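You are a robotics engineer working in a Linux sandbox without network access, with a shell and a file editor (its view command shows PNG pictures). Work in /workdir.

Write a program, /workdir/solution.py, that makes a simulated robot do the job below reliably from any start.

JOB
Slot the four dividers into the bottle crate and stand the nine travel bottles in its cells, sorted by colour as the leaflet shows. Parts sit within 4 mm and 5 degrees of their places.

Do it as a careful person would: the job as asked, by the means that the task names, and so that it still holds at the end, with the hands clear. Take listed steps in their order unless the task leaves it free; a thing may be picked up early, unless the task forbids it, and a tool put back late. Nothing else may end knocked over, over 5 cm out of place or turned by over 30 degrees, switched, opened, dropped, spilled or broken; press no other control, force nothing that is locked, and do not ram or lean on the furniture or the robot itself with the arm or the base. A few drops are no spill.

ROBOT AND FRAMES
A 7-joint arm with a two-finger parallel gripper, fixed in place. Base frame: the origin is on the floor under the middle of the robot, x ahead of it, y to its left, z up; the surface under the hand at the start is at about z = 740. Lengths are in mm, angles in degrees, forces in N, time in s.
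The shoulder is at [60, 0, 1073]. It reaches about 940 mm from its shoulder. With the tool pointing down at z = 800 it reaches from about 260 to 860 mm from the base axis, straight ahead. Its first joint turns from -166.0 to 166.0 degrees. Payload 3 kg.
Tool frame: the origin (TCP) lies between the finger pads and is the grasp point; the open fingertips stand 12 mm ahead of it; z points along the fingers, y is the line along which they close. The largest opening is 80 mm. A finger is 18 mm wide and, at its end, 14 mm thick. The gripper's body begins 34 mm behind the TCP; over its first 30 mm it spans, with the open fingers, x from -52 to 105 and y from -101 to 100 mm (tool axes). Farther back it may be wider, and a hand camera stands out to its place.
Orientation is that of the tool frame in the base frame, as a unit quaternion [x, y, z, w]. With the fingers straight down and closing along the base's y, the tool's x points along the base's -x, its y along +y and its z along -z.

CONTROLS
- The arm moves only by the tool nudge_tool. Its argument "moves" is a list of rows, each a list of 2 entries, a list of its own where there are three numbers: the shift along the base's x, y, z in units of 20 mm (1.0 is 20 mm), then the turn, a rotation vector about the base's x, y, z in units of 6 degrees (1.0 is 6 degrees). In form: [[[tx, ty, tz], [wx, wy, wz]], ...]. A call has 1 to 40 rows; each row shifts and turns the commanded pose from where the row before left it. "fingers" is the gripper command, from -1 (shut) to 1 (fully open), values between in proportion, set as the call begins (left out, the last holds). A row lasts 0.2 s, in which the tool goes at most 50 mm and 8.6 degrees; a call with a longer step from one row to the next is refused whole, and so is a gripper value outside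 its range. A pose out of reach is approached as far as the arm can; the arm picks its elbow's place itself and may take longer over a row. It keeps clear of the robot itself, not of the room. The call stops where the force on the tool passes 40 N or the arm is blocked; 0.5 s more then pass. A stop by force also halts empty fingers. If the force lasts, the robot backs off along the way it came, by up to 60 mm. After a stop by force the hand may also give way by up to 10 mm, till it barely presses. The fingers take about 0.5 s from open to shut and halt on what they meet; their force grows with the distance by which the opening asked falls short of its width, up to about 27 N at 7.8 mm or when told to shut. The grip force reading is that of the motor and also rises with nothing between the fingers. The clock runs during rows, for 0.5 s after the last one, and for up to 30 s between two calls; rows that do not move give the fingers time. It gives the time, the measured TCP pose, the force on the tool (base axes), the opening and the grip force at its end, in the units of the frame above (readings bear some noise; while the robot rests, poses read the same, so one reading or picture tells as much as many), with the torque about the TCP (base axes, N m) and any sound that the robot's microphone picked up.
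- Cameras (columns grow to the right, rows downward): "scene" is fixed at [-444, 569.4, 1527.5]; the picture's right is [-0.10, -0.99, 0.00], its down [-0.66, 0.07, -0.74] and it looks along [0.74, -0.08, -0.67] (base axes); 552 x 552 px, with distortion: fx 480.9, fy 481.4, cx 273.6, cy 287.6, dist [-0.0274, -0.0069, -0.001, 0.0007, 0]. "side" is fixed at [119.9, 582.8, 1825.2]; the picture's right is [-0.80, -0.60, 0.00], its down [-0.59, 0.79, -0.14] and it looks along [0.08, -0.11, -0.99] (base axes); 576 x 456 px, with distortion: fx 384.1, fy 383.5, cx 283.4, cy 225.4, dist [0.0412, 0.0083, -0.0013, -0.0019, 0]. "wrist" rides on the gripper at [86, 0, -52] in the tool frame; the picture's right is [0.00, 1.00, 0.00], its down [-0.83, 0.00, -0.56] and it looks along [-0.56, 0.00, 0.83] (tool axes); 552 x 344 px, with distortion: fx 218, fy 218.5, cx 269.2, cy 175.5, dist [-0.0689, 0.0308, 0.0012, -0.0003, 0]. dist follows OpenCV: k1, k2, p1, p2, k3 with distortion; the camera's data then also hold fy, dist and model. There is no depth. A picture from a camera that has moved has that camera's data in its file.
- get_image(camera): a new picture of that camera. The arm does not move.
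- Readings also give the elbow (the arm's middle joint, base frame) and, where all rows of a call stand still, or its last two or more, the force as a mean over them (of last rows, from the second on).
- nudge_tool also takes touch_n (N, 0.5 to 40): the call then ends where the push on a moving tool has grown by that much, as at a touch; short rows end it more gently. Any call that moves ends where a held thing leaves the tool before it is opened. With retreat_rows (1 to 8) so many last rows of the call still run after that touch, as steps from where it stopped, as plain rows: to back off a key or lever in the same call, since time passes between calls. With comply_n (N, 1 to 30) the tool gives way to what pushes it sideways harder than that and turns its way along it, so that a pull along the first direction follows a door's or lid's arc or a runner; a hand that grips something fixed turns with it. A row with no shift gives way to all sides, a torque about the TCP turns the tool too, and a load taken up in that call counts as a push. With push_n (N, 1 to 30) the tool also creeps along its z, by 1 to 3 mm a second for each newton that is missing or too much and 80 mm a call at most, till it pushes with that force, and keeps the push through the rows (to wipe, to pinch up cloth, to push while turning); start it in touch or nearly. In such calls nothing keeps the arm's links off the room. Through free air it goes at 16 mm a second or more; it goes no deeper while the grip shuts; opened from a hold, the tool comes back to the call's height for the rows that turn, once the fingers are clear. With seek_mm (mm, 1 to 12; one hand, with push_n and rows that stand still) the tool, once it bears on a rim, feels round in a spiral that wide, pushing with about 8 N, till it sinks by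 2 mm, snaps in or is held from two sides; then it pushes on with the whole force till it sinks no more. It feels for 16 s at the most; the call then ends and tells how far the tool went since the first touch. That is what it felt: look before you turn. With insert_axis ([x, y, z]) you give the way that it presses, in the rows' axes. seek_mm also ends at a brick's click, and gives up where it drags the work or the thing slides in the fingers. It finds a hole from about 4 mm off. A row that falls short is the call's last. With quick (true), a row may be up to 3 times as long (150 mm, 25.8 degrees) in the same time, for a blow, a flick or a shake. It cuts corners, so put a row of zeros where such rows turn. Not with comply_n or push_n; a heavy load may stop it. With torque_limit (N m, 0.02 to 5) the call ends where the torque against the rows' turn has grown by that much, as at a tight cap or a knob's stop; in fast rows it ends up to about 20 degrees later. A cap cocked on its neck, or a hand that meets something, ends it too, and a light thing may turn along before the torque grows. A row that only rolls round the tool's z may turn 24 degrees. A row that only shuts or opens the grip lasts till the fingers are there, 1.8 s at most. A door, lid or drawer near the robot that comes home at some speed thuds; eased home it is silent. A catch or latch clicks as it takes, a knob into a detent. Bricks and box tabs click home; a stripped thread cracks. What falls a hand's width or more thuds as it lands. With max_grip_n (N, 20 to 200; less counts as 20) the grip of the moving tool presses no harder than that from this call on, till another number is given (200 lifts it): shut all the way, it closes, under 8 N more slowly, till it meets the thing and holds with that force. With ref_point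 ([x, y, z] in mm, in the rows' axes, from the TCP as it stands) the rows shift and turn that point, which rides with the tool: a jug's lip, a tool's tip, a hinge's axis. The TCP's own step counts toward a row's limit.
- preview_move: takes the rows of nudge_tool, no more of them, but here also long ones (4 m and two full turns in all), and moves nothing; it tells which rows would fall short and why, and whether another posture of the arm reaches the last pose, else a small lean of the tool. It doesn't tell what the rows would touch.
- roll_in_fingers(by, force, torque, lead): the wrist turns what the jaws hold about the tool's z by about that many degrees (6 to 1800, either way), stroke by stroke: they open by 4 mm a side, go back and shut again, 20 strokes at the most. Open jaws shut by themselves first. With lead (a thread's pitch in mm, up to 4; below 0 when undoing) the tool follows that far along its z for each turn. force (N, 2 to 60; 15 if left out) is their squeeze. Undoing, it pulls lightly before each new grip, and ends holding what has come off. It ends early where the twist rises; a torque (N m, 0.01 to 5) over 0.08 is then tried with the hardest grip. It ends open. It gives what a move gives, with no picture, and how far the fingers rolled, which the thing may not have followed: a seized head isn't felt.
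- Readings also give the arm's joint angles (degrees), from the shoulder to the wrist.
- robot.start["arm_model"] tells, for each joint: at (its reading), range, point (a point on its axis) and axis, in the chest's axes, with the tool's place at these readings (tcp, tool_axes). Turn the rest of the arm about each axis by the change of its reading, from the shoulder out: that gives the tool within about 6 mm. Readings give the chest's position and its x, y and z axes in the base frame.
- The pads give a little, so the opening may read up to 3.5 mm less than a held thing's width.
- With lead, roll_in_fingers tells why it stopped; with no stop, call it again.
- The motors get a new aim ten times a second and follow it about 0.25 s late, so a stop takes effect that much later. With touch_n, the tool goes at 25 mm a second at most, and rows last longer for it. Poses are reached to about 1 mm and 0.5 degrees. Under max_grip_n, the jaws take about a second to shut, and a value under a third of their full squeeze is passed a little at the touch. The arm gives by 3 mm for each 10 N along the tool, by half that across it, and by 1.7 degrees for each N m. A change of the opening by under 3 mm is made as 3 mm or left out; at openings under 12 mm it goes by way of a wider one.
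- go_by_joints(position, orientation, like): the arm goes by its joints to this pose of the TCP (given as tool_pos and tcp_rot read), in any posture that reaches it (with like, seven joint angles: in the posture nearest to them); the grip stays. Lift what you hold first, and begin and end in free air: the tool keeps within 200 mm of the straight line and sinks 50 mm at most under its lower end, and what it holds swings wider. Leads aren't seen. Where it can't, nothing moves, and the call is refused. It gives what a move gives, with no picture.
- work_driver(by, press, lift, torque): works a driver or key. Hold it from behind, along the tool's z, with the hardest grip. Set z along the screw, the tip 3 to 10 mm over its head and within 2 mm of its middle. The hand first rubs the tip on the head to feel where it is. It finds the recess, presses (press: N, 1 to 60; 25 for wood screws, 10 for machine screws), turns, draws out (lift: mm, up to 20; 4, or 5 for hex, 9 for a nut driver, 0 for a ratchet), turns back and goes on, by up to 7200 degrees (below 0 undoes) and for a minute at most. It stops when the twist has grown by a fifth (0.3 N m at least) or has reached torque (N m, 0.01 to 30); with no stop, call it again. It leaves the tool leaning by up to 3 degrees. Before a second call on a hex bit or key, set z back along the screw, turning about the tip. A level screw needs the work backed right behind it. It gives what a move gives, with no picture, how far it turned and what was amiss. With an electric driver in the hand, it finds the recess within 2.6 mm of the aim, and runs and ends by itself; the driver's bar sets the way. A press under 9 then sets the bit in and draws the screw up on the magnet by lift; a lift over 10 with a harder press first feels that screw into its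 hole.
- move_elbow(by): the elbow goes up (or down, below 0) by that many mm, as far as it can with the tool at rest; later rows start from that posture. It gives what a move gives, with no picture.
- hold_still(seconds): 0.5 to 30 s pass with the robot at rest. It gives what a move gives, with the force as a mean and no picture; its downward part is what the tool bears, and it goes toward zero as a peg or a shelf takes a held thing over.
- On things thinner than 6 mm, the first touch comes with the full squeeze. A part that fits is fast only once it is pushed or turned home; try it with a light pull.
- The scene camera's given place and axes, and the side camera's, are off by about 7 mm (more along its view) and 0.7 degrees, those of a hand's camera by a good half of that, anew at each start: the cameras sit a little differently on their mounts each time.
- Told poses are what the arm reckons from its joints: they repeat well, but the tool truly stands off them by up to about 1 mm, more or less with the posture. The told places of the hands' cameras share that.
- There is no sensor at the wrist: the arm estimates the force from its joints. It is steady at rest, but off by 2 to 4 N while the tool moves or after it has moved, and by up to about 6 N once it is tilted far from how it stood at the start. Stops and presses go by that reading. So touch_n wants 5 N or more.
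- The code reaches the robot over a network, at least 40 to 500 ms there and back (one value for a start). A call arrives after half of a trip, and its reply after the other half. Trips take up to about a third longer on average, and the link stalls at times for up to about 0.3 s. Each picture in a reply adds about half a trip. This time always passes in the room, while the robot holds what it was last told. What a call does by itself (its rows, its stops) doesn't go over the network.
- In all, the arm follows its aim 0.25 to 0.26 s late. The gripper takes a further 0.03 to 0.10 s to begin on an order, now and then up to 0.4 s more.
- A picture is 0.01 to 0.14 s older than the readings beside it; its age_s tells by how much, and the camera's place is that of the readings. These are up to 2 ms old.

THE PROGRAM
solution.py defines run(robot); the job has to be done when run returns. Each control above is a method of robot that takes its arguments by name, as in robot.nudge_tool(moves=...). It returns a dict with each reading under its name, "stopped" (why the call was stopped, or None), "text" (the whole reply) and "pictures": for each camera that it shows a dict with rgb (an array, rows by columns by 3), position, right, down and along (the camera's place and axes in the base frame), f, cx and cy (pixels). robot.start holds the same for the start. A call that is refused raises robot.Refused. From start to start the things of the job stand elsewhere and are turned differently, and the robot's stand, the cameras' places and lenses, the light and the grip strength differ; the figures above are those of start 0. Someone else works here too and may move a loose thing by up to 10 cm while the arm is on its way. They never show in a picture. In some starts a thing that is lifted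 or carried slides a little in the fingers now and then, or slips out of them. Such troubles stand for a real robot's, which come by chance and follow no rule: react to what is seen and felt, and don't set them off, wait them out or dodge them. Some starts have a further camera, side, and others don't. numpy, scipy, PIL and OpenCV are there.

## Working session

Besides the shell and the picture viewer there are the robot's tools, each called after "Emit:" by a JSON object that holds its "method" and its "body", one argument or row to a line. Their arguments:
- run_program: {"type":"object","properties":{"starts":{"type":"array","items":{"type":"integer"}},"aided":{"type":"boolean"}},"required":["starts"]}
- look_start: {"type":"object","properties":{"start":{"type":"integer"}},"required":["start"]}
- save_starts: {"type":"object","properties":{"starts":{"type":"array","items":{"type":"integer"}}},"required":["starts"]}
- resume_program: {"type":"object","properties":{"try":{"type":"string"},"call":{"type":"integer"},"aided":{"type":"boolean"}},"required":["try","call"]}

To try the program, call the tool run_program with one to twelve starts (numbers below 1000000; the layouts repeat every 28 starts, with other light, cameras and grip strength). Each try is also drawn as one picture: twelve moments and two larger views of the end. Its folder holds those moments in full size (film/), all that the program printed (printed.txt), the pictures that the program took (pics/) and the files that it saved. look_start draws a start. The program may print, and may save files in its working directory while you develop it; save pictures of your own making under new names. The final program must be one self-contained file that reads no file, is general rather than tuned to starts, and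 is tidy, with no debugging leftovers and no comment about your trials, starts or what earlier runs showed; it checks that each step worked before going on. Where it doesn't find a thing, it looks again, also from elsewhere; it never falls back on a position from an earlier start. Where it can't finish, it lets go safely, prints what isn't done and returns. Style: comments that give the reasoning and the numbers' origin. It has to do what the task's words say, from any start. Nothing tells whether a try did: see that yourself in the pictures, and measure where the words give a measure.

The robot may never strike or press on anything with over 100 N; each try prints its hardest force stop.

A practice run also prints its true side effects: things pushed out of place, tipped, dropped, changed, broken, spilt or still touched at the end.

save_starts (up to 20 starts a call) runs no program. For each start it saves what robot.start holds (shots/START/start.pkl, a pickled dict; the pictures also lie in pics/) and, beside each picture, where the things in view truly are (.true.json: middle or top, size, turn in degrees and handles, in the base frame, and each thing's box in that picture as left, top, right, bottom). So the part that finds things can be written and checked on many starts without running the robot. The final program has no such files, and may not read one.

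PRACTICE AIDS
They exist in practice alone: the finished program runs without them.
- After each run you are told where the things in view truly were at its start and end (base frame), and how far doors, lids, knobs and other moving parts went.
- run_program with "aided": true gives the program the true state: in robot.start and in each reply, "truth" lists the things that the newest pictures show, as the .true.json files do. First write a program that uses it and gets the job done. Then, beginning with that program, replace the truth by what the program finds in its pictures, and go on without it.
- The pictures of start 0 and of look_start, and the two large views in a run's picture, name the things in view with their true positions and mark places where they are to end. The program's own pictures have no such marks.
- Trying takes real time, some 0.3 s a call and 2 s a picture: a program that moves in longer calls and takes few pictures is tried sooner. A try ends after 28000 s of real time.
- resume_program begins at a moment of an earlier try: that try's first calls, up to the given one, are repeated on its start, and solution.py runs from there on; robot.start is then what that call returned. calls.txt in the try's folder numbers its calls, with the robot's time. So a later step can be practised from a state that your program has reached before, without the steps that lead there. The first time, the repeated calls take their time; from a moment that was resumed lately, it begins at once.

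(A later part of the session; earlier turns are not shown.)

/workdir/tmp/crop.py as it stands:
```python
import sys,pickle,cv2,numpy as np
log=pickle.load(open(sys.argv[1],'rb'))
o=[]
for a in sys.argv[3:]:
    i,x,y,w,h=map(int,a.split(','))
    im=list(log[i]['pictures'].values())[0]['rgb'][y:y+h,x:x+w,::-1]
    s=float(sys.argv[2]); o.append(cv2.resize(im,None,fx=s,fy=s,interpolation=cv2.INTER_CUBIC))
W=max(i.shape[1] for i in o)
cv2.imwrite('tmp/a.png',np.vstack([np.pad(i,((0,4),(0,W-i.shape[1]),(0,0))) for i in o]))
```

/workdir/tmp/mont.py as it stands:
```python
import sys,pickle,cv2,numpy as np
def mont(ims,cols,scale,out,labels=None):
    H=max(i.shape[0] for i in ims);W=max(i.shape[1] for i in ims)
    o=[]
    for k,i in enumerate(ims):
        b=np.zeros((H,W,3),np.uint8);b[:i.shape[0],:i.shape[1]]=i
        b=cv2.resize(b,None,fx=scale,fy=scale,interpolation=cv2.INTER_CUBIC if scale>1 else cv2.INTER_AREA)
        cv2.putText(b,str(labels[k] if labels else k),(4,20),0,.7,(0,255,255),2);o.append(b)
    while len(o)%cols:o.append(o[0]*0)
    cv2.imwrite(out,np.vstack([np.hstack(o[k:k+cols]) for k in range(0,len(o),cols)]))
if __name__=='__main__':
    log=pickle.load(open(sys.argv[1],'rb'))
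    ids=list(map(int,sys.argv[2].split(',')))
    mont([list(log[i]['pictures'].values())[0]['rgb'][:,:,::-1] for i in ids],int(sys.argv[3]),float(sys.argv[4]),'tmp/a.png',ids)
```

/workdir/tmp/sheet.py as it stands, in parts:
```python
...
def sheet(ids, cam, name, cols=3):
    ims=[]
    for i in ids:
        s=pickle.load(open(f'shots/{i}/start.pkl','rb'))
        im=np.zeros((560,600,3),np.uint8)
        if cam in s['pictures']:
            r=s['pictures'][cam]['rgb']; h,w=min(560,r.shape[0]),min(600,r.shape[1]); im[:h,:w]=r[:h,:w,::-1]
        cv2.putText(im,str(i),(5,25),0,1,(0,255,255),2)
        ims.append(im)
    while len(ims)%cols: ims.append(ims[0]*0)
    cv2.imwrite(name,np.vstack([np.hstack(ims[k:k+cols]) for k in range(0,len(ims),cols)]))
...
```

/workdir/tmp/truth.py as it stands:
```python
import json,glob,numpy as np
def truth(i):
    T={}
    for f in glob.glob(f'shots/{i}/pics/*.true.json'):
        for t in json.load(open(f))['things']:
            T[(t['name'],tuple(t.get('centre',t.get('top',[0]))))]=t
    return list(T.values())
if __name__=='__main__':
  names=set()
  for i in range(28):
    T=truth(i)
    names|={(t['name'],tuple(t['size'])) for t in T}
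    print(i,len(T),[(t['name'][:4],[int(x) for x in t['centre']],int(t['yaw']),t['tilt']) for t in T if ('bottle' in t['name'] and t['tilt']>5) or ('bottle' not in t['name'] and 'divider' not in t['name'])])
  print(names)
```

View /workdir/tmp/a.png

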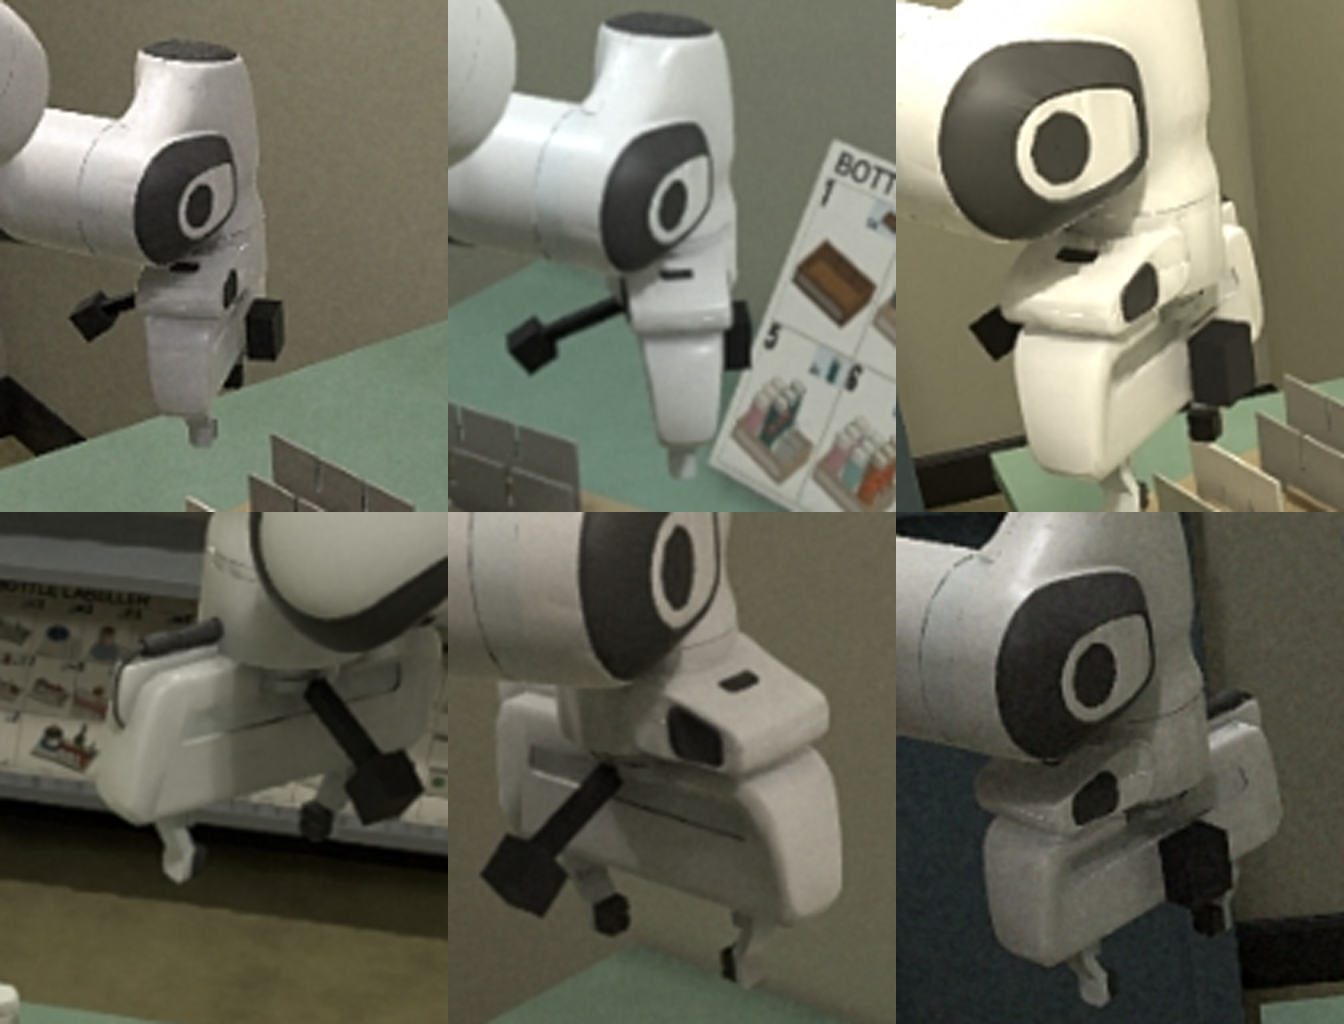

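```bash
cd /workdir; cat > tmp/xlib.py <<'E'
import numpy as np, pickle, time, os
from scipy.spatial.transform import Rotation as Rot
def down(yaw, tilt=0):
    return Rot.from_euler('z',yaw,degrees=True)*Rot.from_quat([0,1,0,0])*Rot.from_euler('y',tilt,degrees=True)
class X:
    def __init__(s,robot): s.robot=robot; s.r=robot.start; s.log=[]
    def go(s,p,R,speed=40,**kw):
        r=s.r; p0=np.array(r['tool_pos']); R0=Rot.from_quat(r['tcp_rot'])
        d=np.array(p)-p0; w=(R*R0.inv()).as_rotvec(degrees=True)
        n=int(max(np.linalg.norm(d)/speed,np.linalg.norm(w)/8))+1
        s.rows([[list(d/n/20),list(w/n/6)]]*n,quiet=True,**kw); r=s.r
        print('go',np.round(p,1),r['tool_pos'],np.round((Rot.from_quat(r['tcp_rot'])*R.inv()).as_rotvec(degrees=True),2),r['stopped'],r['wrist_force'],r['finger_gap'],r['grasp_force'])
    def rows(s,rows,quiet=False,**kw):
        s.r=r=s.robot.nudge_tool(moves=rows,**kw)
        if not quiet: print('rows',rows[0],len(rows),r['tool_pos'],r['tcp_rot'],r['stopped'],r['wrist_force'],r['ft_torque'],r['finger_gap'],r['grasp_force'])
    def pic(s,cam='wrist'):
        r=s.robot.get_image(camera=cam); r['reading']={k:v for k,v in s.r.items() if k not in('pictures','truth')}; s.log.append(r); print('pic',len(s.log)-1)
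        return r
    def save(s): pickle.dump(s.log,open('log.pkl','wb'))
Z=[[0,0,0],[0,0,0]]
E
cat > solution.py <<'E'
import sys; sys.path.insert(0,'/workdir/tmp')
from xlib import *
def run(robot):
    x=X(robot)
    sc=robot.start['pictures']['scene']
    p=sc['position']+sc['along']*520
    print(p)
    x.go([420,220,1100],down(0))
    # tool y along line of sight, tool z along picture down
    y=-sc['along']; z=sc['down']; R=Rot.from_matrix(np.c_[np.cross(y,z),y,z])
    if R.as_matrix()[0,0]>0: y=-y; R=Rot.from_matrix(np.c_[np.cross(y,z),y,z])
    try:
        r=robot.go_by_joints(position=list(p+z*70),orientation=list(R.as_quat())); x.r=r; print(r['text']); x.pic('scene')
        R2=R*Rot.from_euler('z',90,degrees=True)
        r=robot.go_by_joints(position=list(p+z*70),orientation=list(R2.as_quat())); x.r=r; x.pic('scene')
    except Exception as e: print(e)
    r=robot.go_by_joints(position=[425,220,1050],orientation=[0,1,0,0],like=robot.start['joint angles']); x.r=r; print(r['text'])
    for k in range(3): x.rows([Z])
    for k in range(4): x.rows([[[.01,0,0],[0,0,0]]])
    for k in range(3): x.rows([[[0,-.025,0],[0,0,0]]])
    for k in range(3): x.rows([[[0,0,0],[0,0,.03]]])
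    x.rows([Z]*5)
    print(robot.preview_move(moves=[[[30,0,-10],[0,0,0]]])['text'])
    print(robot.preview_move(moves=[[[0,0,0],[0,0,-30]]]))
    # bottle close ups
    x.go([425,220,900],down(-90,0))
    x.go([389,140,850],down(-75,0)); x.pic()
    x.go([389,140,950],down(-75,0));
    x.go([389,40,950],down(-75,0)); x.pic()
    x.go([389,40,905],down(-75,0)); x.pic()
    x.go([389,40,873],down(-75,0)); x.pic()
    x.rows([Z]*4,fingers=-1); x.pic()
    x.go([389,40,1030],down(-75,0)); x.pic(); print(robot.hold_still(seconds=1)['text'])
    x.go(p+[60,-60,0],down(-35,0)); x.pic('scene')
    x.go(p+[60,-60,0],down(55,0)); x.pic('scene')
    x.go([389,40,1050],down(15,0))
    x.go([389,40,875],down(15,0),speed=20)
    x.rows([Z]*4,fingers=1)
    x.go([389,40,1000],down(15,0))
    x.go([449,481,1000],down(96,0),fingers=-.25)
    x.go([449,481,850],down(96,0)); x.pic()
    x.go([449,481,810],down(96,0),speed=15); x.pic()
    x.rows([Z]*4,fingers=-1); x.pic()
    x.go([449,481,950],down(96,0),speed=15); x.pic(); print(robot.hold_still(seconds=1)['text'])
    x.go([405,220,950],down(90,0)); x.pic()
    x.go([405,220,862],down(90,0),speed=15); x.pic()
    x.go([405,220,830],down(90,0),speed=4,touch_n=6); x.pic()
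    x.go([405,220,800],down(90,0),speed=5,touch_n=6); x.pic()
    print(x.r['text'])
    x.rows([Z]*4,fingers=-.4); x.pic()
    x.go([405,220,900],down(90,0)); x.pic()
    x.save()
E
```

```text
(no output)
```

Emit:
{"method": "run_program", "body": {
  "starts": [12]
}}

```text
start 12: the program ran to its end; ended at 70 s after 67 calls; force stops 0; side effects: none; picture: runs/005_start12/film.png
truly, at the start (base frame, mm): long divider middle [506.0, 527.0, 783.0], turned -84.0 degrees; short divider middle [381.0, 513.0, 783.0], turned -84.0 degrees; long divider middle [449.0, 481.0, 783.0], turned -84.0 degrees; short divider middle [323.0, 467.0, 783.0], turned -84.0 degrees; pink travel bottle middle [362.0, -84.0, 814.0], turned -89.0 degrees; pink travel bottle middle [296.0, 42.0, 814.0], turned 140.0 degrees; pink travel bottle middle [581.0, -146.0, 806.0], turned 112.0 degrees; teal travel bottle middle [522.0, 47.0, 814.0], turned 161.0 degrees; teal travel bottle middle [454.0, -136.0, 814.0], turned -124.0 degrees; teal travel bottle middle [309.0, -76.0, 814.0], turned -92.0 degrees; orange travel bottle middle [309.0, -164.0, 814.0], turned -92.0 degrees; orange travel bottle middle [515.0, -33.0, 814.0], turned 119.0 degrees; orange travel bottle middle [389.0, 40.0, 814.0], turned -75.0 degrees; bottle crate middle [425.0, 220.0, 767.0], turned -90.0 degrees; parts board middle [401.0, -77.0, 744.0], turned -90.0 degrees; leaflet middle [789.0, 287.0, 873.0], turned -80.0 degrees
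truly, at the end (base frame, mm): long divider middle [506.0, 527.0, 783.0], turned -84.0 degrees; short divider middle [381.0, 513.0, 783.0], turned -84.0 degrees; long divider middle [405.0, 220.0, 784.0], turned -90.0 degrees; short divider middle [323.0, 467.0, 783.0], turned -84.0 degrees; pink travel bottle middle [362.0, -84.0, 814.0], turned -89.0 degrees; pink travel bottle middle [296.0, 42.0, 814.0], turned 140.0 degrees; pink travel bottle middle [581.0, -146.0, 806.0], turned 112.0 degrees; teal travel bottle middle [522.0, 47.0, 814.0], turned 161.0 degrees; teal travel bottle middle [454.0, -136.0, 814.0], turned -124.0 degrees; teal travel bottle middle [309.0, -76.0, 814.0], turned -92.0 degrees; orange travel bottle middle [309.0, -164.0, 814.0], turned -92.0 degrees; orange travel bottle middle [515.0, -33.0, 814.0], turned 119.0 degrees; orange travel bottle middle [389.0, 40.0, 814.0], turned 15.0 degrees; bottle crate middle [425.0, 220.0, 767.0], turned -90.0 degrees; parts board middle [414.0, 497.0, 751.0], turned -84.0 degrees; parts board middle [401.0, -77.0, 744.0], turned -90.0 degrees
000] [389.1, 39.6, 1000.4] [ 0.    0.   -0.18] None [-0.7, -0.6, 0.0] 79.2 0.0
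go [ 449  481 1000] [448.9, 481.8, 999.9] [-0.16 -0.01  0.16] None [-1.1, -2.0, 0.3] 29.6 0.0
go [449 481 850] [448.0, 479.6, 850.5] [ 0.17 -0.15  0.  ] None [-0.6, -0.6, 0.2] 29.6 0.1
pic 10
go [449 481 810] [449.5, 481.4, 809.9] [ 0.17 -0.15  0.  ] None [-0.3, -0.2, 1.5] 29.6 0.1
pic 11
rows [[0, 0, 0], [0, 0, 0]] 4 [449.4, 481.4, 809.9] [0.743, -0.669, 0.0, -0.001] None [-0.5, -0.2, 1.3] [-0.08, -0.09, -0.18] 2.4 42.5
pic 12
go [449 481 950] [449.3, 481.1, 950.0] [-0.25  0.07  0.  ] None [-1.8, 0.9, -0.6] 2.4 42.7
pic 13
t: 60.6
tool_pos: [449.2, 481.1, 949.7]
tcp_rot: [0.743, -0.669, 0.001, 0.002]
wrist_force: [-1.8, 1.0, -0.5]
mean force: [-1.83, 0.94, -0.52]
ft_torque: [-0.26, -0.16, -0.22]
finger_gap: 2.4
grasp_force: 42.9
joint angles: [42.0, 20.2, 9.7, 110.3, -4.5, 50.1, -42.0]
elbow: [187.9, 133.8, 1341.1]
chest position: [-0.0, -0.1, 1072.9]
chest axes: [[1.0, 0.0, 0.0], [0.0, 1.0, 0.0], [0.0, 0.0, 1.0]]
go [405 220 950] [404.6, 219.6, 949.8] [ 0.16 -0.   -0.16] None [-1.0, 0.3, 1.0] 2.4 42.3
pic 14
go [405 220 862] [405.7, 221.4, 861.9] [ 0.16 -0.   -0.16] None [0.4, -0.7, 0.0] 2.4 42.9
pic 15
go [405 220 830] [406.1, 220.6, 855.9] [ 0.16 -0.   -0.16] stopped in row 4: the force on the tool changed by as much as was asked; the commanded pose now lies on the row's line, as far along as the tool got [0.1, 0.5, -0.4] 2.4 43.1
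pic 16
go [405 220 800] [405.8, 221.0, 855.3] [ 0.    0.16 -0.16] stopped in row 2: the force on the tool changed by as much as was asked; the commanded pose now lies on the row's line, as far along as the tool got [-0.1, -0.7, -0.4] 2.4 42.8
pic 17
t: 67.0
tool_pos: [405.8, 221.0, 855.3]
tcp_rot: [-0.706, 0.708, 0.001, -0.001]
wrist_force: [-0.1, -0.7, -0.4]
ft_torque: [0.12, -0.07, -0.13]
finger_gap: 2.4
grasp_force: 42.8
joint angles: [29.3, 2.9, 3.2, 154.4, -0.2, 22.8, -57.2]
elbow: [142.8, 52.1, 1385.1]
joints allow a turn about the tool's z of: [170.0, -150.0]
chest position: [-0.0, -0.1, 1072.9]
chest axes: [[1.0, 0.0, 0.0], [0.0, 1.0, 0.0], [0.0, 0.0, 1.0]]
stopped in row 2: the force on the tool changed by as much as was asked; the commanded pose now lies on the row's line, as far along as the tool got
rows [[0, 0, 0], [0, 0, 0]] 4 [405.8, 221.0, 855.3] [-0.706, 0.708, 0.001, -0.001] None [0.2, -0.5, -0.4] [0.11, -0.1, -0.16] 24.5 0.1
pic 18
go [405 220 900] [404.6, 219.2, 899.9] [-0.16  0.16  0.4 ] None [-0.2, -1.4, -0.7] 24.5 0.1
pic 19
```

```bash
cd /workdir; grep -E "^(go|rows|row|\{|pic 1$|mean)" runs/005_start12/printed.txt | head -42 | cut -c1-230; python3 tmp/mont.py runs/005_start12/log.pkl 2,3,4,5,6,7,10,11,13,14,15,16 3 1.1
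```

```text
go [ 420  220 1100] [419.6, 219.9, 1100.0] [-0.34 -0.11  0.  ] None [-0.3, -0.6, 0.5] 79.9 0.1
pic 1
rows [[0, 0, 0], [0, 0, 0]] 1 [425.3, 220.0, 1050.1] [0.001, 1.0, -0.001, -0.002] None [-1.1, -1.1, 0.5] [0.08, -0.14, -0.16] 79.9 0.1
rows [[0, 0, 0], [0, 0, 0]] 1 [425.3, 220.0, 1050.1] [0.001, 1.0, -0.001, -0.002] None [-1.1, -1.0, 0.5] [0.06, -0.13, -0.16] 79.9 0.0
rows [[0, 0, 0], [0, 0, 0]] 1 [425.3, 220.0, 1050.1] [0.001, 1.0, -0.001, -0.002] None [-1.1, -1.0, 0.4] [0.07, -0.12, -0.15] 79.9 0.1
rows [[0.01, 0, 0], [0, 0, 0]] 1 [425.3, 220.0, 1050.1] [0.001, 1.0, -0.001, -0.002] None [-1.1, -1.0, 0.5] [0.07, -0.13, -0.17] 79.9 0.1
rows [[0.01, 0, 0], [0, 0, 0]] 1 [425.3, 220.0, 1050.1] [0.001, 1.0, -0.001, -0.002] None [-1.1, -1.0, 0.5] [0.07, -0.14, -0.15] 79.9 0.0
rows [[0.01, 0, 0], [0, 0, 0]] 1 [425.3, 220.0, 1050.1] [0.001, 1.0, -0.001, -0.002] None [-1.1, -1.1, 0.5] [0.08, -0.13, -0.16] 79.9 0.1
rows [[0.01, 0, 0], [0, 0, 0]] 1 [425.3, 220.0, 1050.1] [0.001, 1.0, -0.001, -0.002] None [-1.1, -1.0, 0.5] [0.07, -0.14, -0.16] 79.9 0.0
rows [[0, -0.025, 0], [0, 0, 0]] 1 [426.2, 219.3, 1050.1] [0.001, 1.0, -0.001, -0.002] None [-0.7, -0.9, 0.2] [0.07, -0.07, -0.07] 79.9 0.1
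rows [[0, -0.025, 0], [0, 0, 0]] 1 [426.1, 219.3, 1050.1] [0.001, 1.0, -0.001, -0.002] None [-0.7, -0.9, 0.3] [0.07, -0.06, -0.07] 79.9 0.0
rows [[0, -0.025, 0], [0, 0, 0]] 1 [425.6, 218.5, 1050.1] [0.001, 1.0, -0.001, -0.002] None [-0.5, -0.5, 0.6] [-0.06, -0.02, -0.15] 79.9 0.0
rows [[0, 0, 0], [0, 0, 0.03]] 1 [425.6, 218.5, 1050.1] [0.001, 1.0, -0.001, -0.002] None [-0.4, -0.5, 0.5] [-0.06, -0.01, -0.14] 79.9 0.1
rows [[0, 0, 0], [0, 0, 0.03]] 1 [425.6, 218.6, 1050.1] [-0.004, 1.0, -0.001, -0.002] None [-0.8, -0.6, 0.5] [-0.07, -0.07, -0.27] 79.9 0.1
rows [[0, 0, 0], [0, 0, 0.03]] 1 [425.6, 218.5, 1050.1] [-0.004, 1.0, -0.001, -0.002] None [-0.7, -0.5, 0.5] [-0.08, -0.06, -0.27] 79.9 0.0
rows [[0, 0, 0], [0, 0, 0]] 5 [425.6, 218.5, 1050.1] [-0.004, 1.0, -0.001, -0.002] None [-0.7, -0.6, 0.4] [-0.08, -0.05, -0.28] 79.9 0.2
{'stopped': None, 'text': 'would fall short: row 1 (row 1: joint 2, 7 at its end (1 is at the shoulder); short by 2.0 mm and 36.0 degrees; another posture of the arm reaches the last pose)', 'would fall short': 'row 1 (row 1: join
go [425 220 900] [424.1, 219.8, 900.1] [-0.32  0.16 -0.16] None [0.4, 0.6, -0.7] 79.9 0.1
go [389 140 850] [389.5, 139.8, 849.8] [ 0.29 -0.37  0.11] None [0.1, 0.2, 0.2] 79.9 0.1
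go [389 140 950] [388.5, 139.9, 949.9] [-0.25  0.05 -0.05] None [-0.8, -0.2, -0.1] 79.9 0.0
go [389  40 950] [389.2, 40.3, 950.2] [0.14 0.18 0.11] None [0.1, -0.1, 1.0] 79.9 0.1
go [389  40 905] [389.6, 40.5, 905.1] [-0.11  0.23  0.11] None [-1.0, 0.1, 1.9] 79.9 0.1
go [389  40 873] [388.8, 39.5, 873.2] [ 0.15 -0.55  0.11] None [-0.7, -0.4, 1.9] 79.9 0.2
rows [[0, 0, 0], [0, 0, 0]] 4 [389.1, 39.9, 872.7] [0.608, 0.794, 0.004, 0.003] None [-1.0, -0.4, 1.9] [-0.18, -0.14, -0.07] 27.5 43.2
go [ 389   40 1030] [388.2, 39.6, 1029.6] [-0.02  0.16 -0.46] None [-1.7, 2.4, -1.7] 27.5 43.4
mean force: [-2.11, 2.45, -1.5]
go [ 209.3  349.9 1202.6] [209.3, 349.6, 1203.0] [-0.4  -0.12  0.31] None [-0.9, 0.2, 0.8] 27.5 43.0
go [ 209.3  349.9 1202.6] [209.8, 350.1, 1203.0] [-0.26  0.51 -0.38] None [-0.4, 0.5, 0.0] 27.5 43.0
go [ 389   40 1050] [388.8, 40.3, 1049.4] [ 0.06 -0.45  0.29] None [-1.4, -0.2, -0.4] 27.5 42.4
go [389  40 875] [389.2, 40.6, 874.6] [0.   0.   0.29] None [-0.6, -0.5, 0.5] 27.5 42.4
rows [[0, 0, 0], [0, 0, 0]] 4 [389.3, 40.4, 875.3] [-0.133, 0.991, 0.0, -0.001] None [-0.6, -0.7, 1.0] [0.0, -0.1, -0.15] 79.2 0.1
go [ 389   40 1000] [389.1, 39.6, 1000.4] [ 0.    0.   -0.18] None [-0.7, -0.6, 0.0] 79.2 0.0
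go [ 449  481 1000] [448.9, 481.8, 999.9] [-0.16 -0.01  0.16] None [-1.1, -2.0, 0.3] 29.6 0.0
go [449 481 850] [448.0, 479.6, 850.5] [ 0.17 -0.15  0.  ] None [-0.6, -0.6, 0.2] 29.6 0.1
go [449 481 810] [449.5, 481.4, 809.9] [ 0.17 -0.15  0.  ] None [-0.3, -0.2, 1.5] 29.6 0.1
rows [[0, 0, 0], [0, 0, 0]] 4 [449.4, 481.4, 809.9] [0.743, -0.669, 0.0, -0.001] None [-0.5, -0.2, 1.3] [-0.08, -0.09, -0.18] 2.4 42.5
go [449 481 950] [449.3, 481.1, 950.0] [-0.25  0.07  0.  ] None [-1.8, 0.9, -0.6] 2.4 42.7
mean force: [-1.83, 0.94, -0.52]
go [405 220 950] [404.6, 219.6, 949.8] [ 0.16 -0.   -0.16] None [-1.0, 0.3, 1.0] 2.4 42.3
go [405 220 862] [405.7, 221.4, 861.9] [ 0.16 -0.   -0.16] None [0.4, -0.7, 0.0] 2.4 42.9
go [405 220 830] [406.1, 220.6, 855.9] [ 0.16 -0.   -0.16] stopped in row 4: the force on the tool changed by as much as was asked; the commanded pose now lies on the row's line, as far along as the tool got [0.1, 0.5, -0.4] 2.4 4
go [405 220 800] [405.8, 221.0, 855.3] [ 0.    0.16 -0.16] stopped in row 2: the force on the tool changed by as much as was asked; the commanded pose now lies on the row's line, as far along as the tool got [-0.1, -0.7, -0.4] 2.4
```

View /workdir/tmp/a.png

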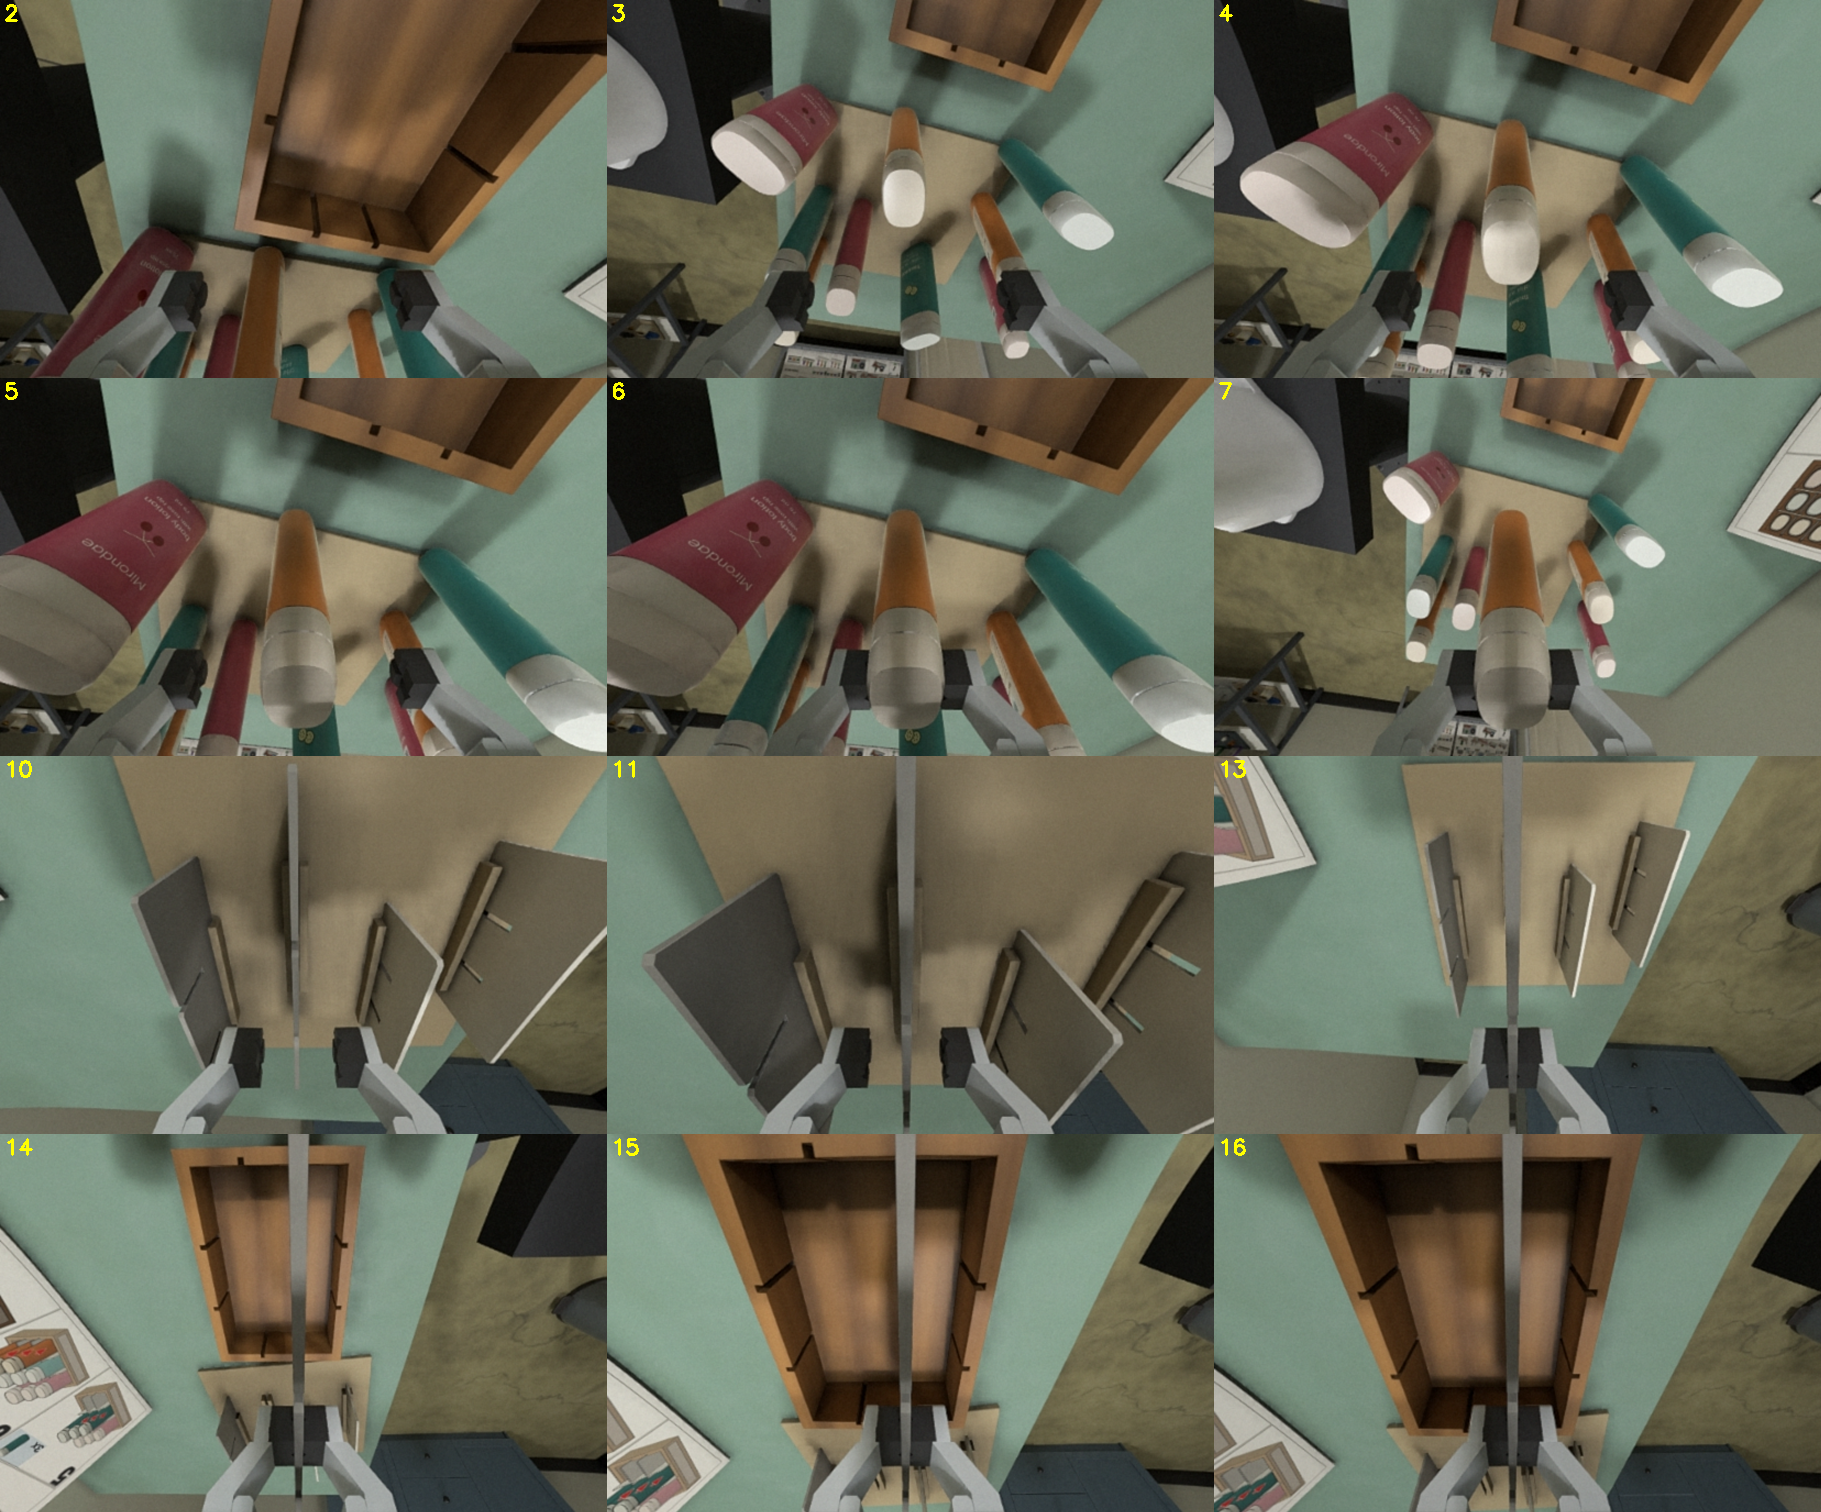

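```bash
cd /workdir; cat > tmp/grid.py <<'E'
import pickle,cv2,numpy as np
from scipy.spatial.transform import Rotation as Rot
log=pickle.load(open('runs/005_start12/log.pkl','rb'))
def proj(p,P):
    R=np.array([p['right'],p['down'],p['along']]); q=(P-p['position'])@R.T
    K=np.array([[p['f'],0,p['cx']],[0,p['fy'],p['cy']],[0,0,1]])
    return cv2.projectPoints(q.reshape(-1,1,3),np.zeros(3),np.zeros(3),K,p['dist'])[0].reshape(P.shape[:-1]+(2,))
o=[]
for i,ax in[(0,0),(1,1)]:
    r=log[i]; p=r['pictures']['scene']; T=Rot.from_quat(r['reading']['tcp_rot']).as_matrix(); t=np.array(r['reading']['tool_pos'])
    s=3; a,z=np.meshgrid(np.arange(-130*s,130*s)/s,np.arange(-230*s,30*s)/s)
    P=t+a[...,None]*T[:,ax]+z[...,None]*T[:,2]
    uv=proj(p,P).astype(np.float32); im=cv2.remap(p['rgb'][:,:,::-1].copy(),uv[...,0],uv[...,1],cv2.INTER_CUBIC)
    for k in range(-120,130,20): cv2.line(im,((k+130)*s,0),((k+130)*s,999),(0,255,255) if k else (0,0,255),1); cv2.putText(im,str(k),((k+130)*s,12),0,.4,(0,255,255))
    for k in range(-220,30,20): cv2.line(im,(0,(k+230)*s),(999,(k+230)*s),(0,255,255) if k else (0,0,255),1); cv2.putText(im,str(k),(0,(k+230)*s),0,.4,(0,255,255))
    o.append(im)
cv2.imwrite('tmp/a.png',np.hstack(o))
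E
python3 tmp/grid.py; grep -A3 "would fall" runs/005_start12/printed.txt | cut -c1-600 | head -5
```

```text
would fall short: row 1 (row 1: the arm is stretched; short by 200.0 mm and 0.0 degrees; no clear posture reaches the last pose from here)
{'stopped': None, 'text': 'would fall short: row 1 (row 1: joint 2, 7 at its end (1 is at the shoulder); short by 2.0 mm and 36.0 degrees; another posture of the arm reaches the last pose)', 'would fall short': 'row 1 (row 1: joint 2, 7 at its end (1 is at the shoulder); short by 2.0 mm and 36.0 degrees; another posture of the arm reaches the last pose)', 'pictures': {}}
go [425 220 900] [424.1, 219.8, 900.1] [-0.32  0.16 -0.16] None [0.4, 0.6, -0.7] 79.9 0.1
go [389 140 850] [389.5, 139.8, 849.8] [ 0.29 -0.37  0.11] None [0.1, 0.2, 0.2] 79.9 0.1
pic 2
```

View /workdir/tmp/a.png

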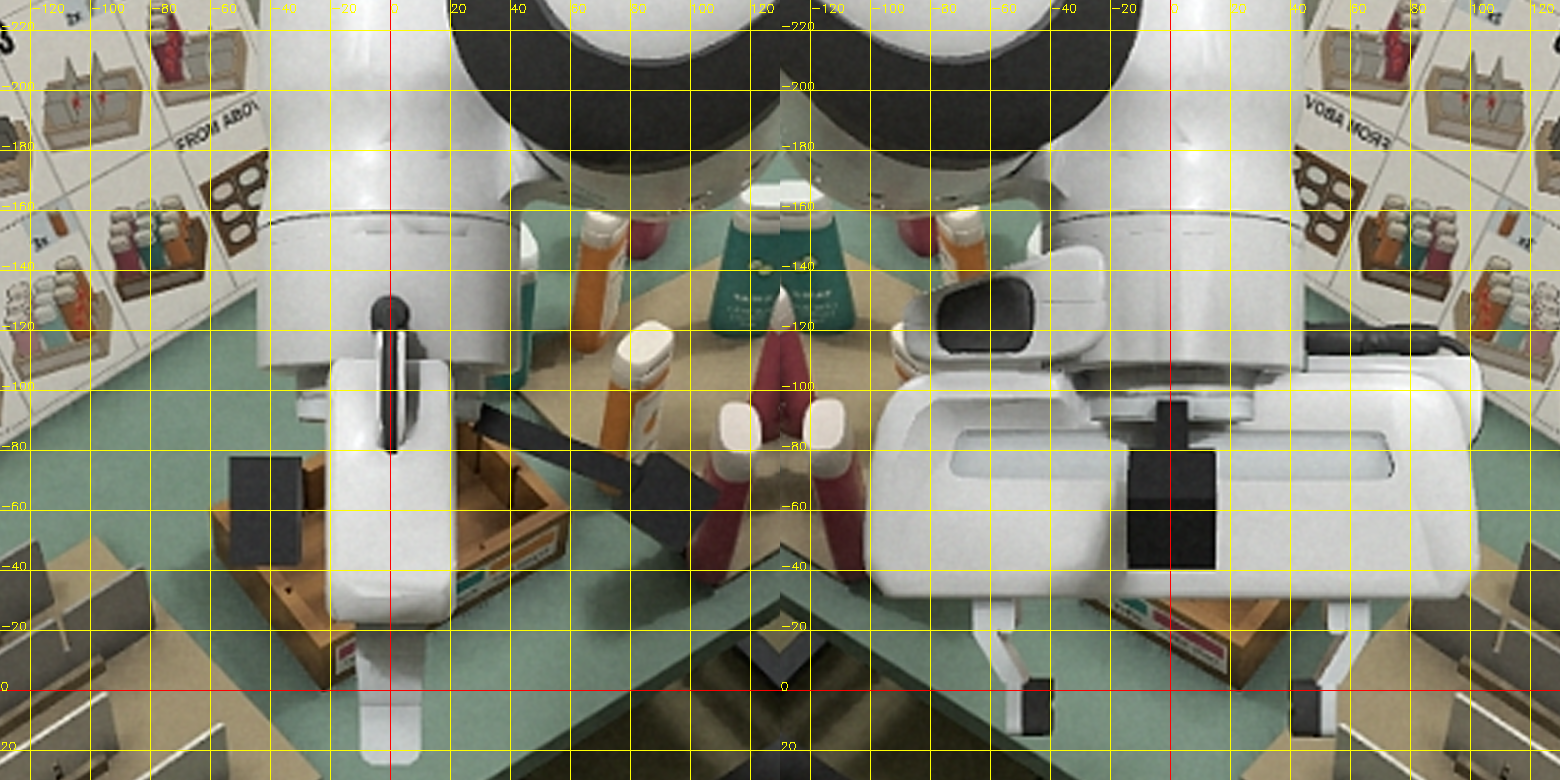

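```bash
cd /workdir; python3 tmp/crop.py runs/005_start12/log.pkl 3.2 4,0,60,330,210 6,0,80,330,260
```

```text
(no output)
```

View /workdir/tmp/a.png

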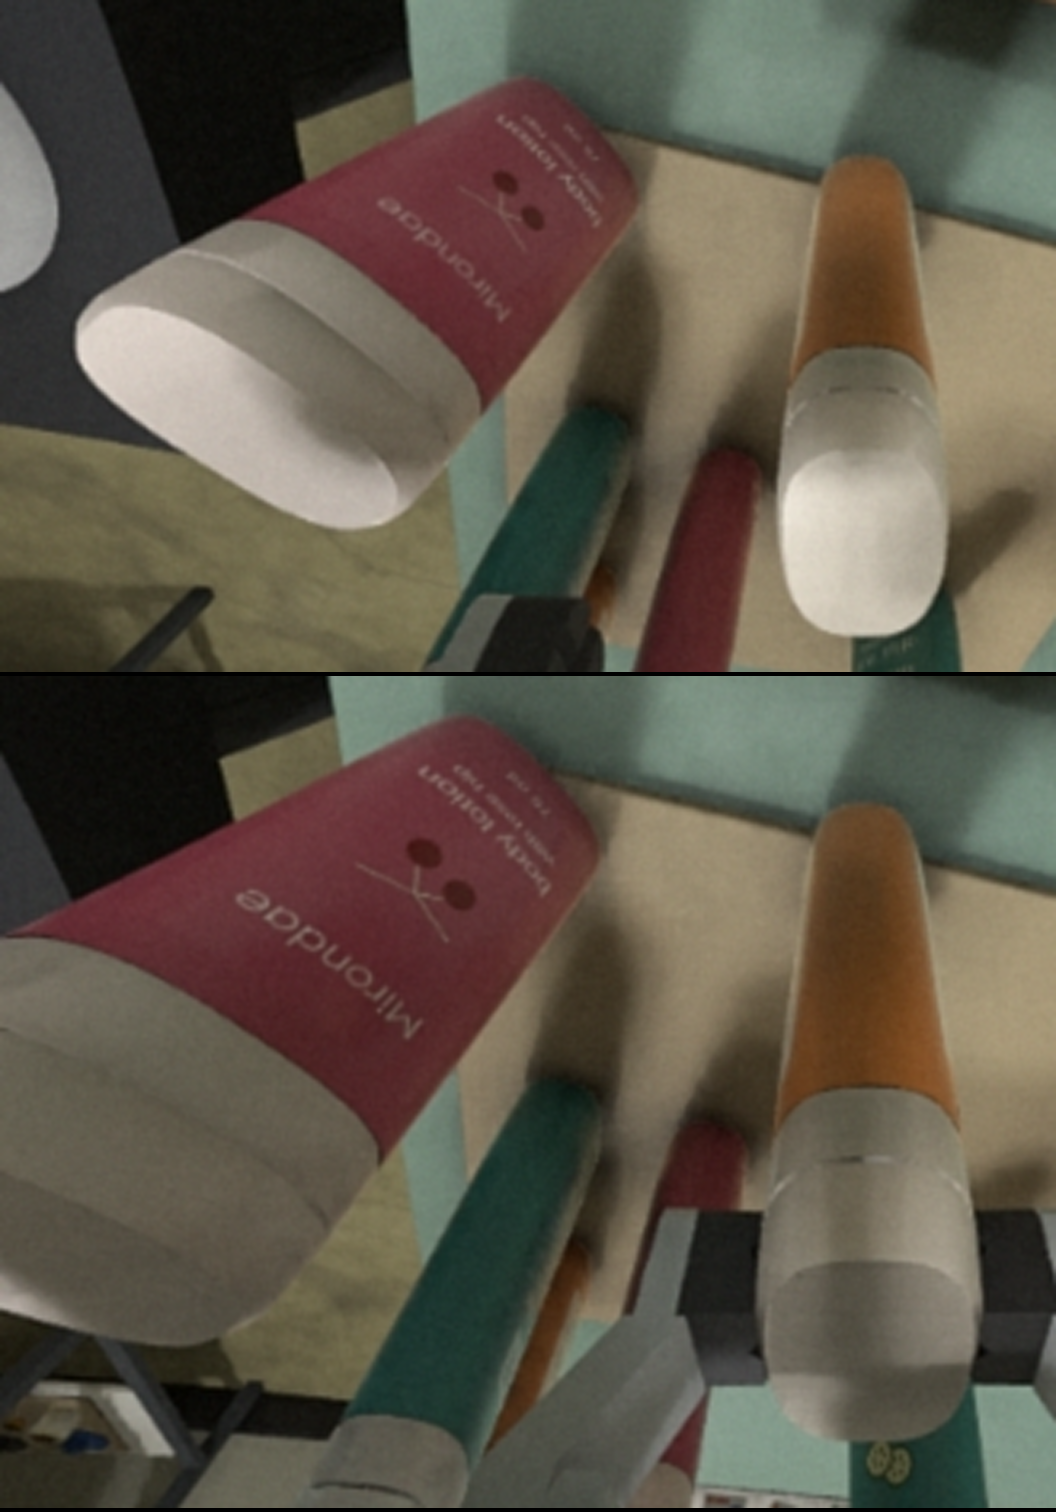

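```bash
cd /workdir; python3 -c "
import pickle,cv2,numpy as np
l=pickle.load(open('runs/004_start12/log.pkl','rb'))
im=l[14]['pictures']['wrist']['rgb'][::-1,::-1,::-1]
cv2.imwrite('tmp/a.png',cv2.resize(im,None,fx=2.4,fy=2.4,interpolation=cv2.INTER_CUBIC))
"
cat > tmp/cols.py <<'E'
import sys,pickle,cv2,numpy as np
sys.path.insert(0,'tmp')
from truth import truth
def proj(p,P):
    R=np.array([p['right'],p['down'],p['along']]); q=(P-p['position'])@R.T
    K=np.array([[p['f'],0,p['cx']],[0,p['fy'],p['cy']],[0,0,1]])
    return cv2.projectPoints(q.reshape(-1,1,3),np.zeros(3),np.zeros(3),K,p['dist'])[0].reshape(P.shape[:-1]+(2,))
H=np.zeros((700,900,3)); N=np.zeros((700,900))
for i in range(28):
    s=pickle.load(open(f'shots/{i}/start.pkl','rb')); out=[]
    for c,p in s['pictures'].items():
        im=cv2.GaussianBlur(p['rgb'].astype(np.float32),(0,0),.8)
        L=np.log(im+4); a=L[...,0]-L[...,1]; b=L[...,2]-L[...,1]
        m=(a<-.12)&(a>-.5)&(b<.1)&(b>-.45)&(im[...,1]>60)
        a0,b0,g0=np.median(a[m]),np.median(b[m]),np.median(im[...,1][m]); out.append((c,round(float(a0),2),round(float(b0),2),int(g0),round(float(m.mean()),2)))
        if c=='wrist':
            k=im.max(2)>35
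            x=np.clip(((a-a0)[k]+1.3)*300,0,899).astype(int); y=np.clip((.6-(b-b0)[k])*350,0,699).astype(int)
            np.add.at(N,(y,x),1); np.add.at(H,(y,x),im[k])
    if i<14: print(i,out)
im=H/np.maximum(N,1)[...,None]; im=im/np.maximum(im.max(2,keepdims=True),1)*255*np.clip(np.log1p(N)/5,0,1)[...,None]
im=im[...,::-1].astype(np.uint8).copy()
for a in np.arange(-1.2,1.7,.2): x=int((a+1.3)*300); cv2.line(im,(x,0),(x,699),(60,60,60)); cv2.putText(im,'%.1f'%a,(x,12),0,.4,(255,255,255))
for b in np.arange(-1.2,.6,.2): y=int((.6-b)*350); cv2.line(im,(0,y),(899,y),(60,60,60)); cv2.putText(im,'%.1f'%b,(0,y),0,.4,(255,255,255))
cv2.imwrite('tmp/b.png',im)
E
python3 tmp/cols.py
```

```text
0 [('scene', -0.19, -0.09, 110, 0.19), ('wrist', -0.18, -0.1, 127, 0.3), ('side', -0.19, -0.1, 110, 0.24)]
1 [('scene', -0.14, -0.15, 123, 0.15), ('wrist', -0.13, -0.19, 125, 0.13), ('side', -0.14, -0.14, 111, 0.21)]
2 [('scene', -0.13, -0.22, 118, 0.01), ('wrist', -0.15, -0.19, 110, 0.24), ('side', -0.12, -0.21, 120, 0.02)]
3 [('scene', -0.15, -0.17, 144, 0.23), ('wrist', -0.16, -0.15, 123, 0.12), ('side', -0.15, -0.16, 127, 0.31)]
4 [('scene', -0.2, -0.15, 146, 0.17), ('wrist', -0.17, -0.17, 146, 0.21), ('side', -0.18, -0.18, 125, 0.26)]
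5 [('scene', -0.18, -0.13, 135, 0.3), ('wrist', -0.15, -0.17, 139, 0.27), ('side', -0.2, -0.14, 136, 0.3)]
6 [('scene', -0.15, -0.16, 117, 0.23), ('wrist', -0.18, -0.12, 128, 0.26), ('side', -0.13, -0.16, 123, 0.25)]
7 [('scene', -0.16, -0.16, 131, 0.15), ('wrist', -0.18, -0.15, 125, 0.35), ('side', -0.13, -0.18, 133, 0.14)]
8 [('scene', -0.25, -0.25, 68, 0.0), ('wrist', -0.13, -0.2, 123, 0.18), ('side', -0.24, -0.23, 71, 0.0)]
9 [('scene', -0.16, -0.17, 108, 0.21), ('wrist', -0.16, -0.2, 124, 0.24), ('side', -0.17, -0.16, 106, 0.26)]
10 [('scene', -0.16, -0.21, 119, 0.2), ('wrist', -0.15, -0.19, 130, 0.17), ('side', -0.16, -0.19, 128, 0.3)]
11 [('scene', -0.26, -0.19, 78, 0.01), ('wrist', -0.18, -0.12, 146, 0.22), ('side', -0.19, -0.11, 136, 0.3)]
12 [('scene', -0.17, -0.12, 136, 0.23), ('wrist', -0.17, -0.12, 138, 0.32), ('side', -0.18, -0.11, 113, 0.26)]
13 [('scene', -0.2, -0.14, 135, 0.15), ('wrist', -0.13, -0.17, 130, 0.13), ('side', -0.18, -0.12, 133, 0.3)]
```

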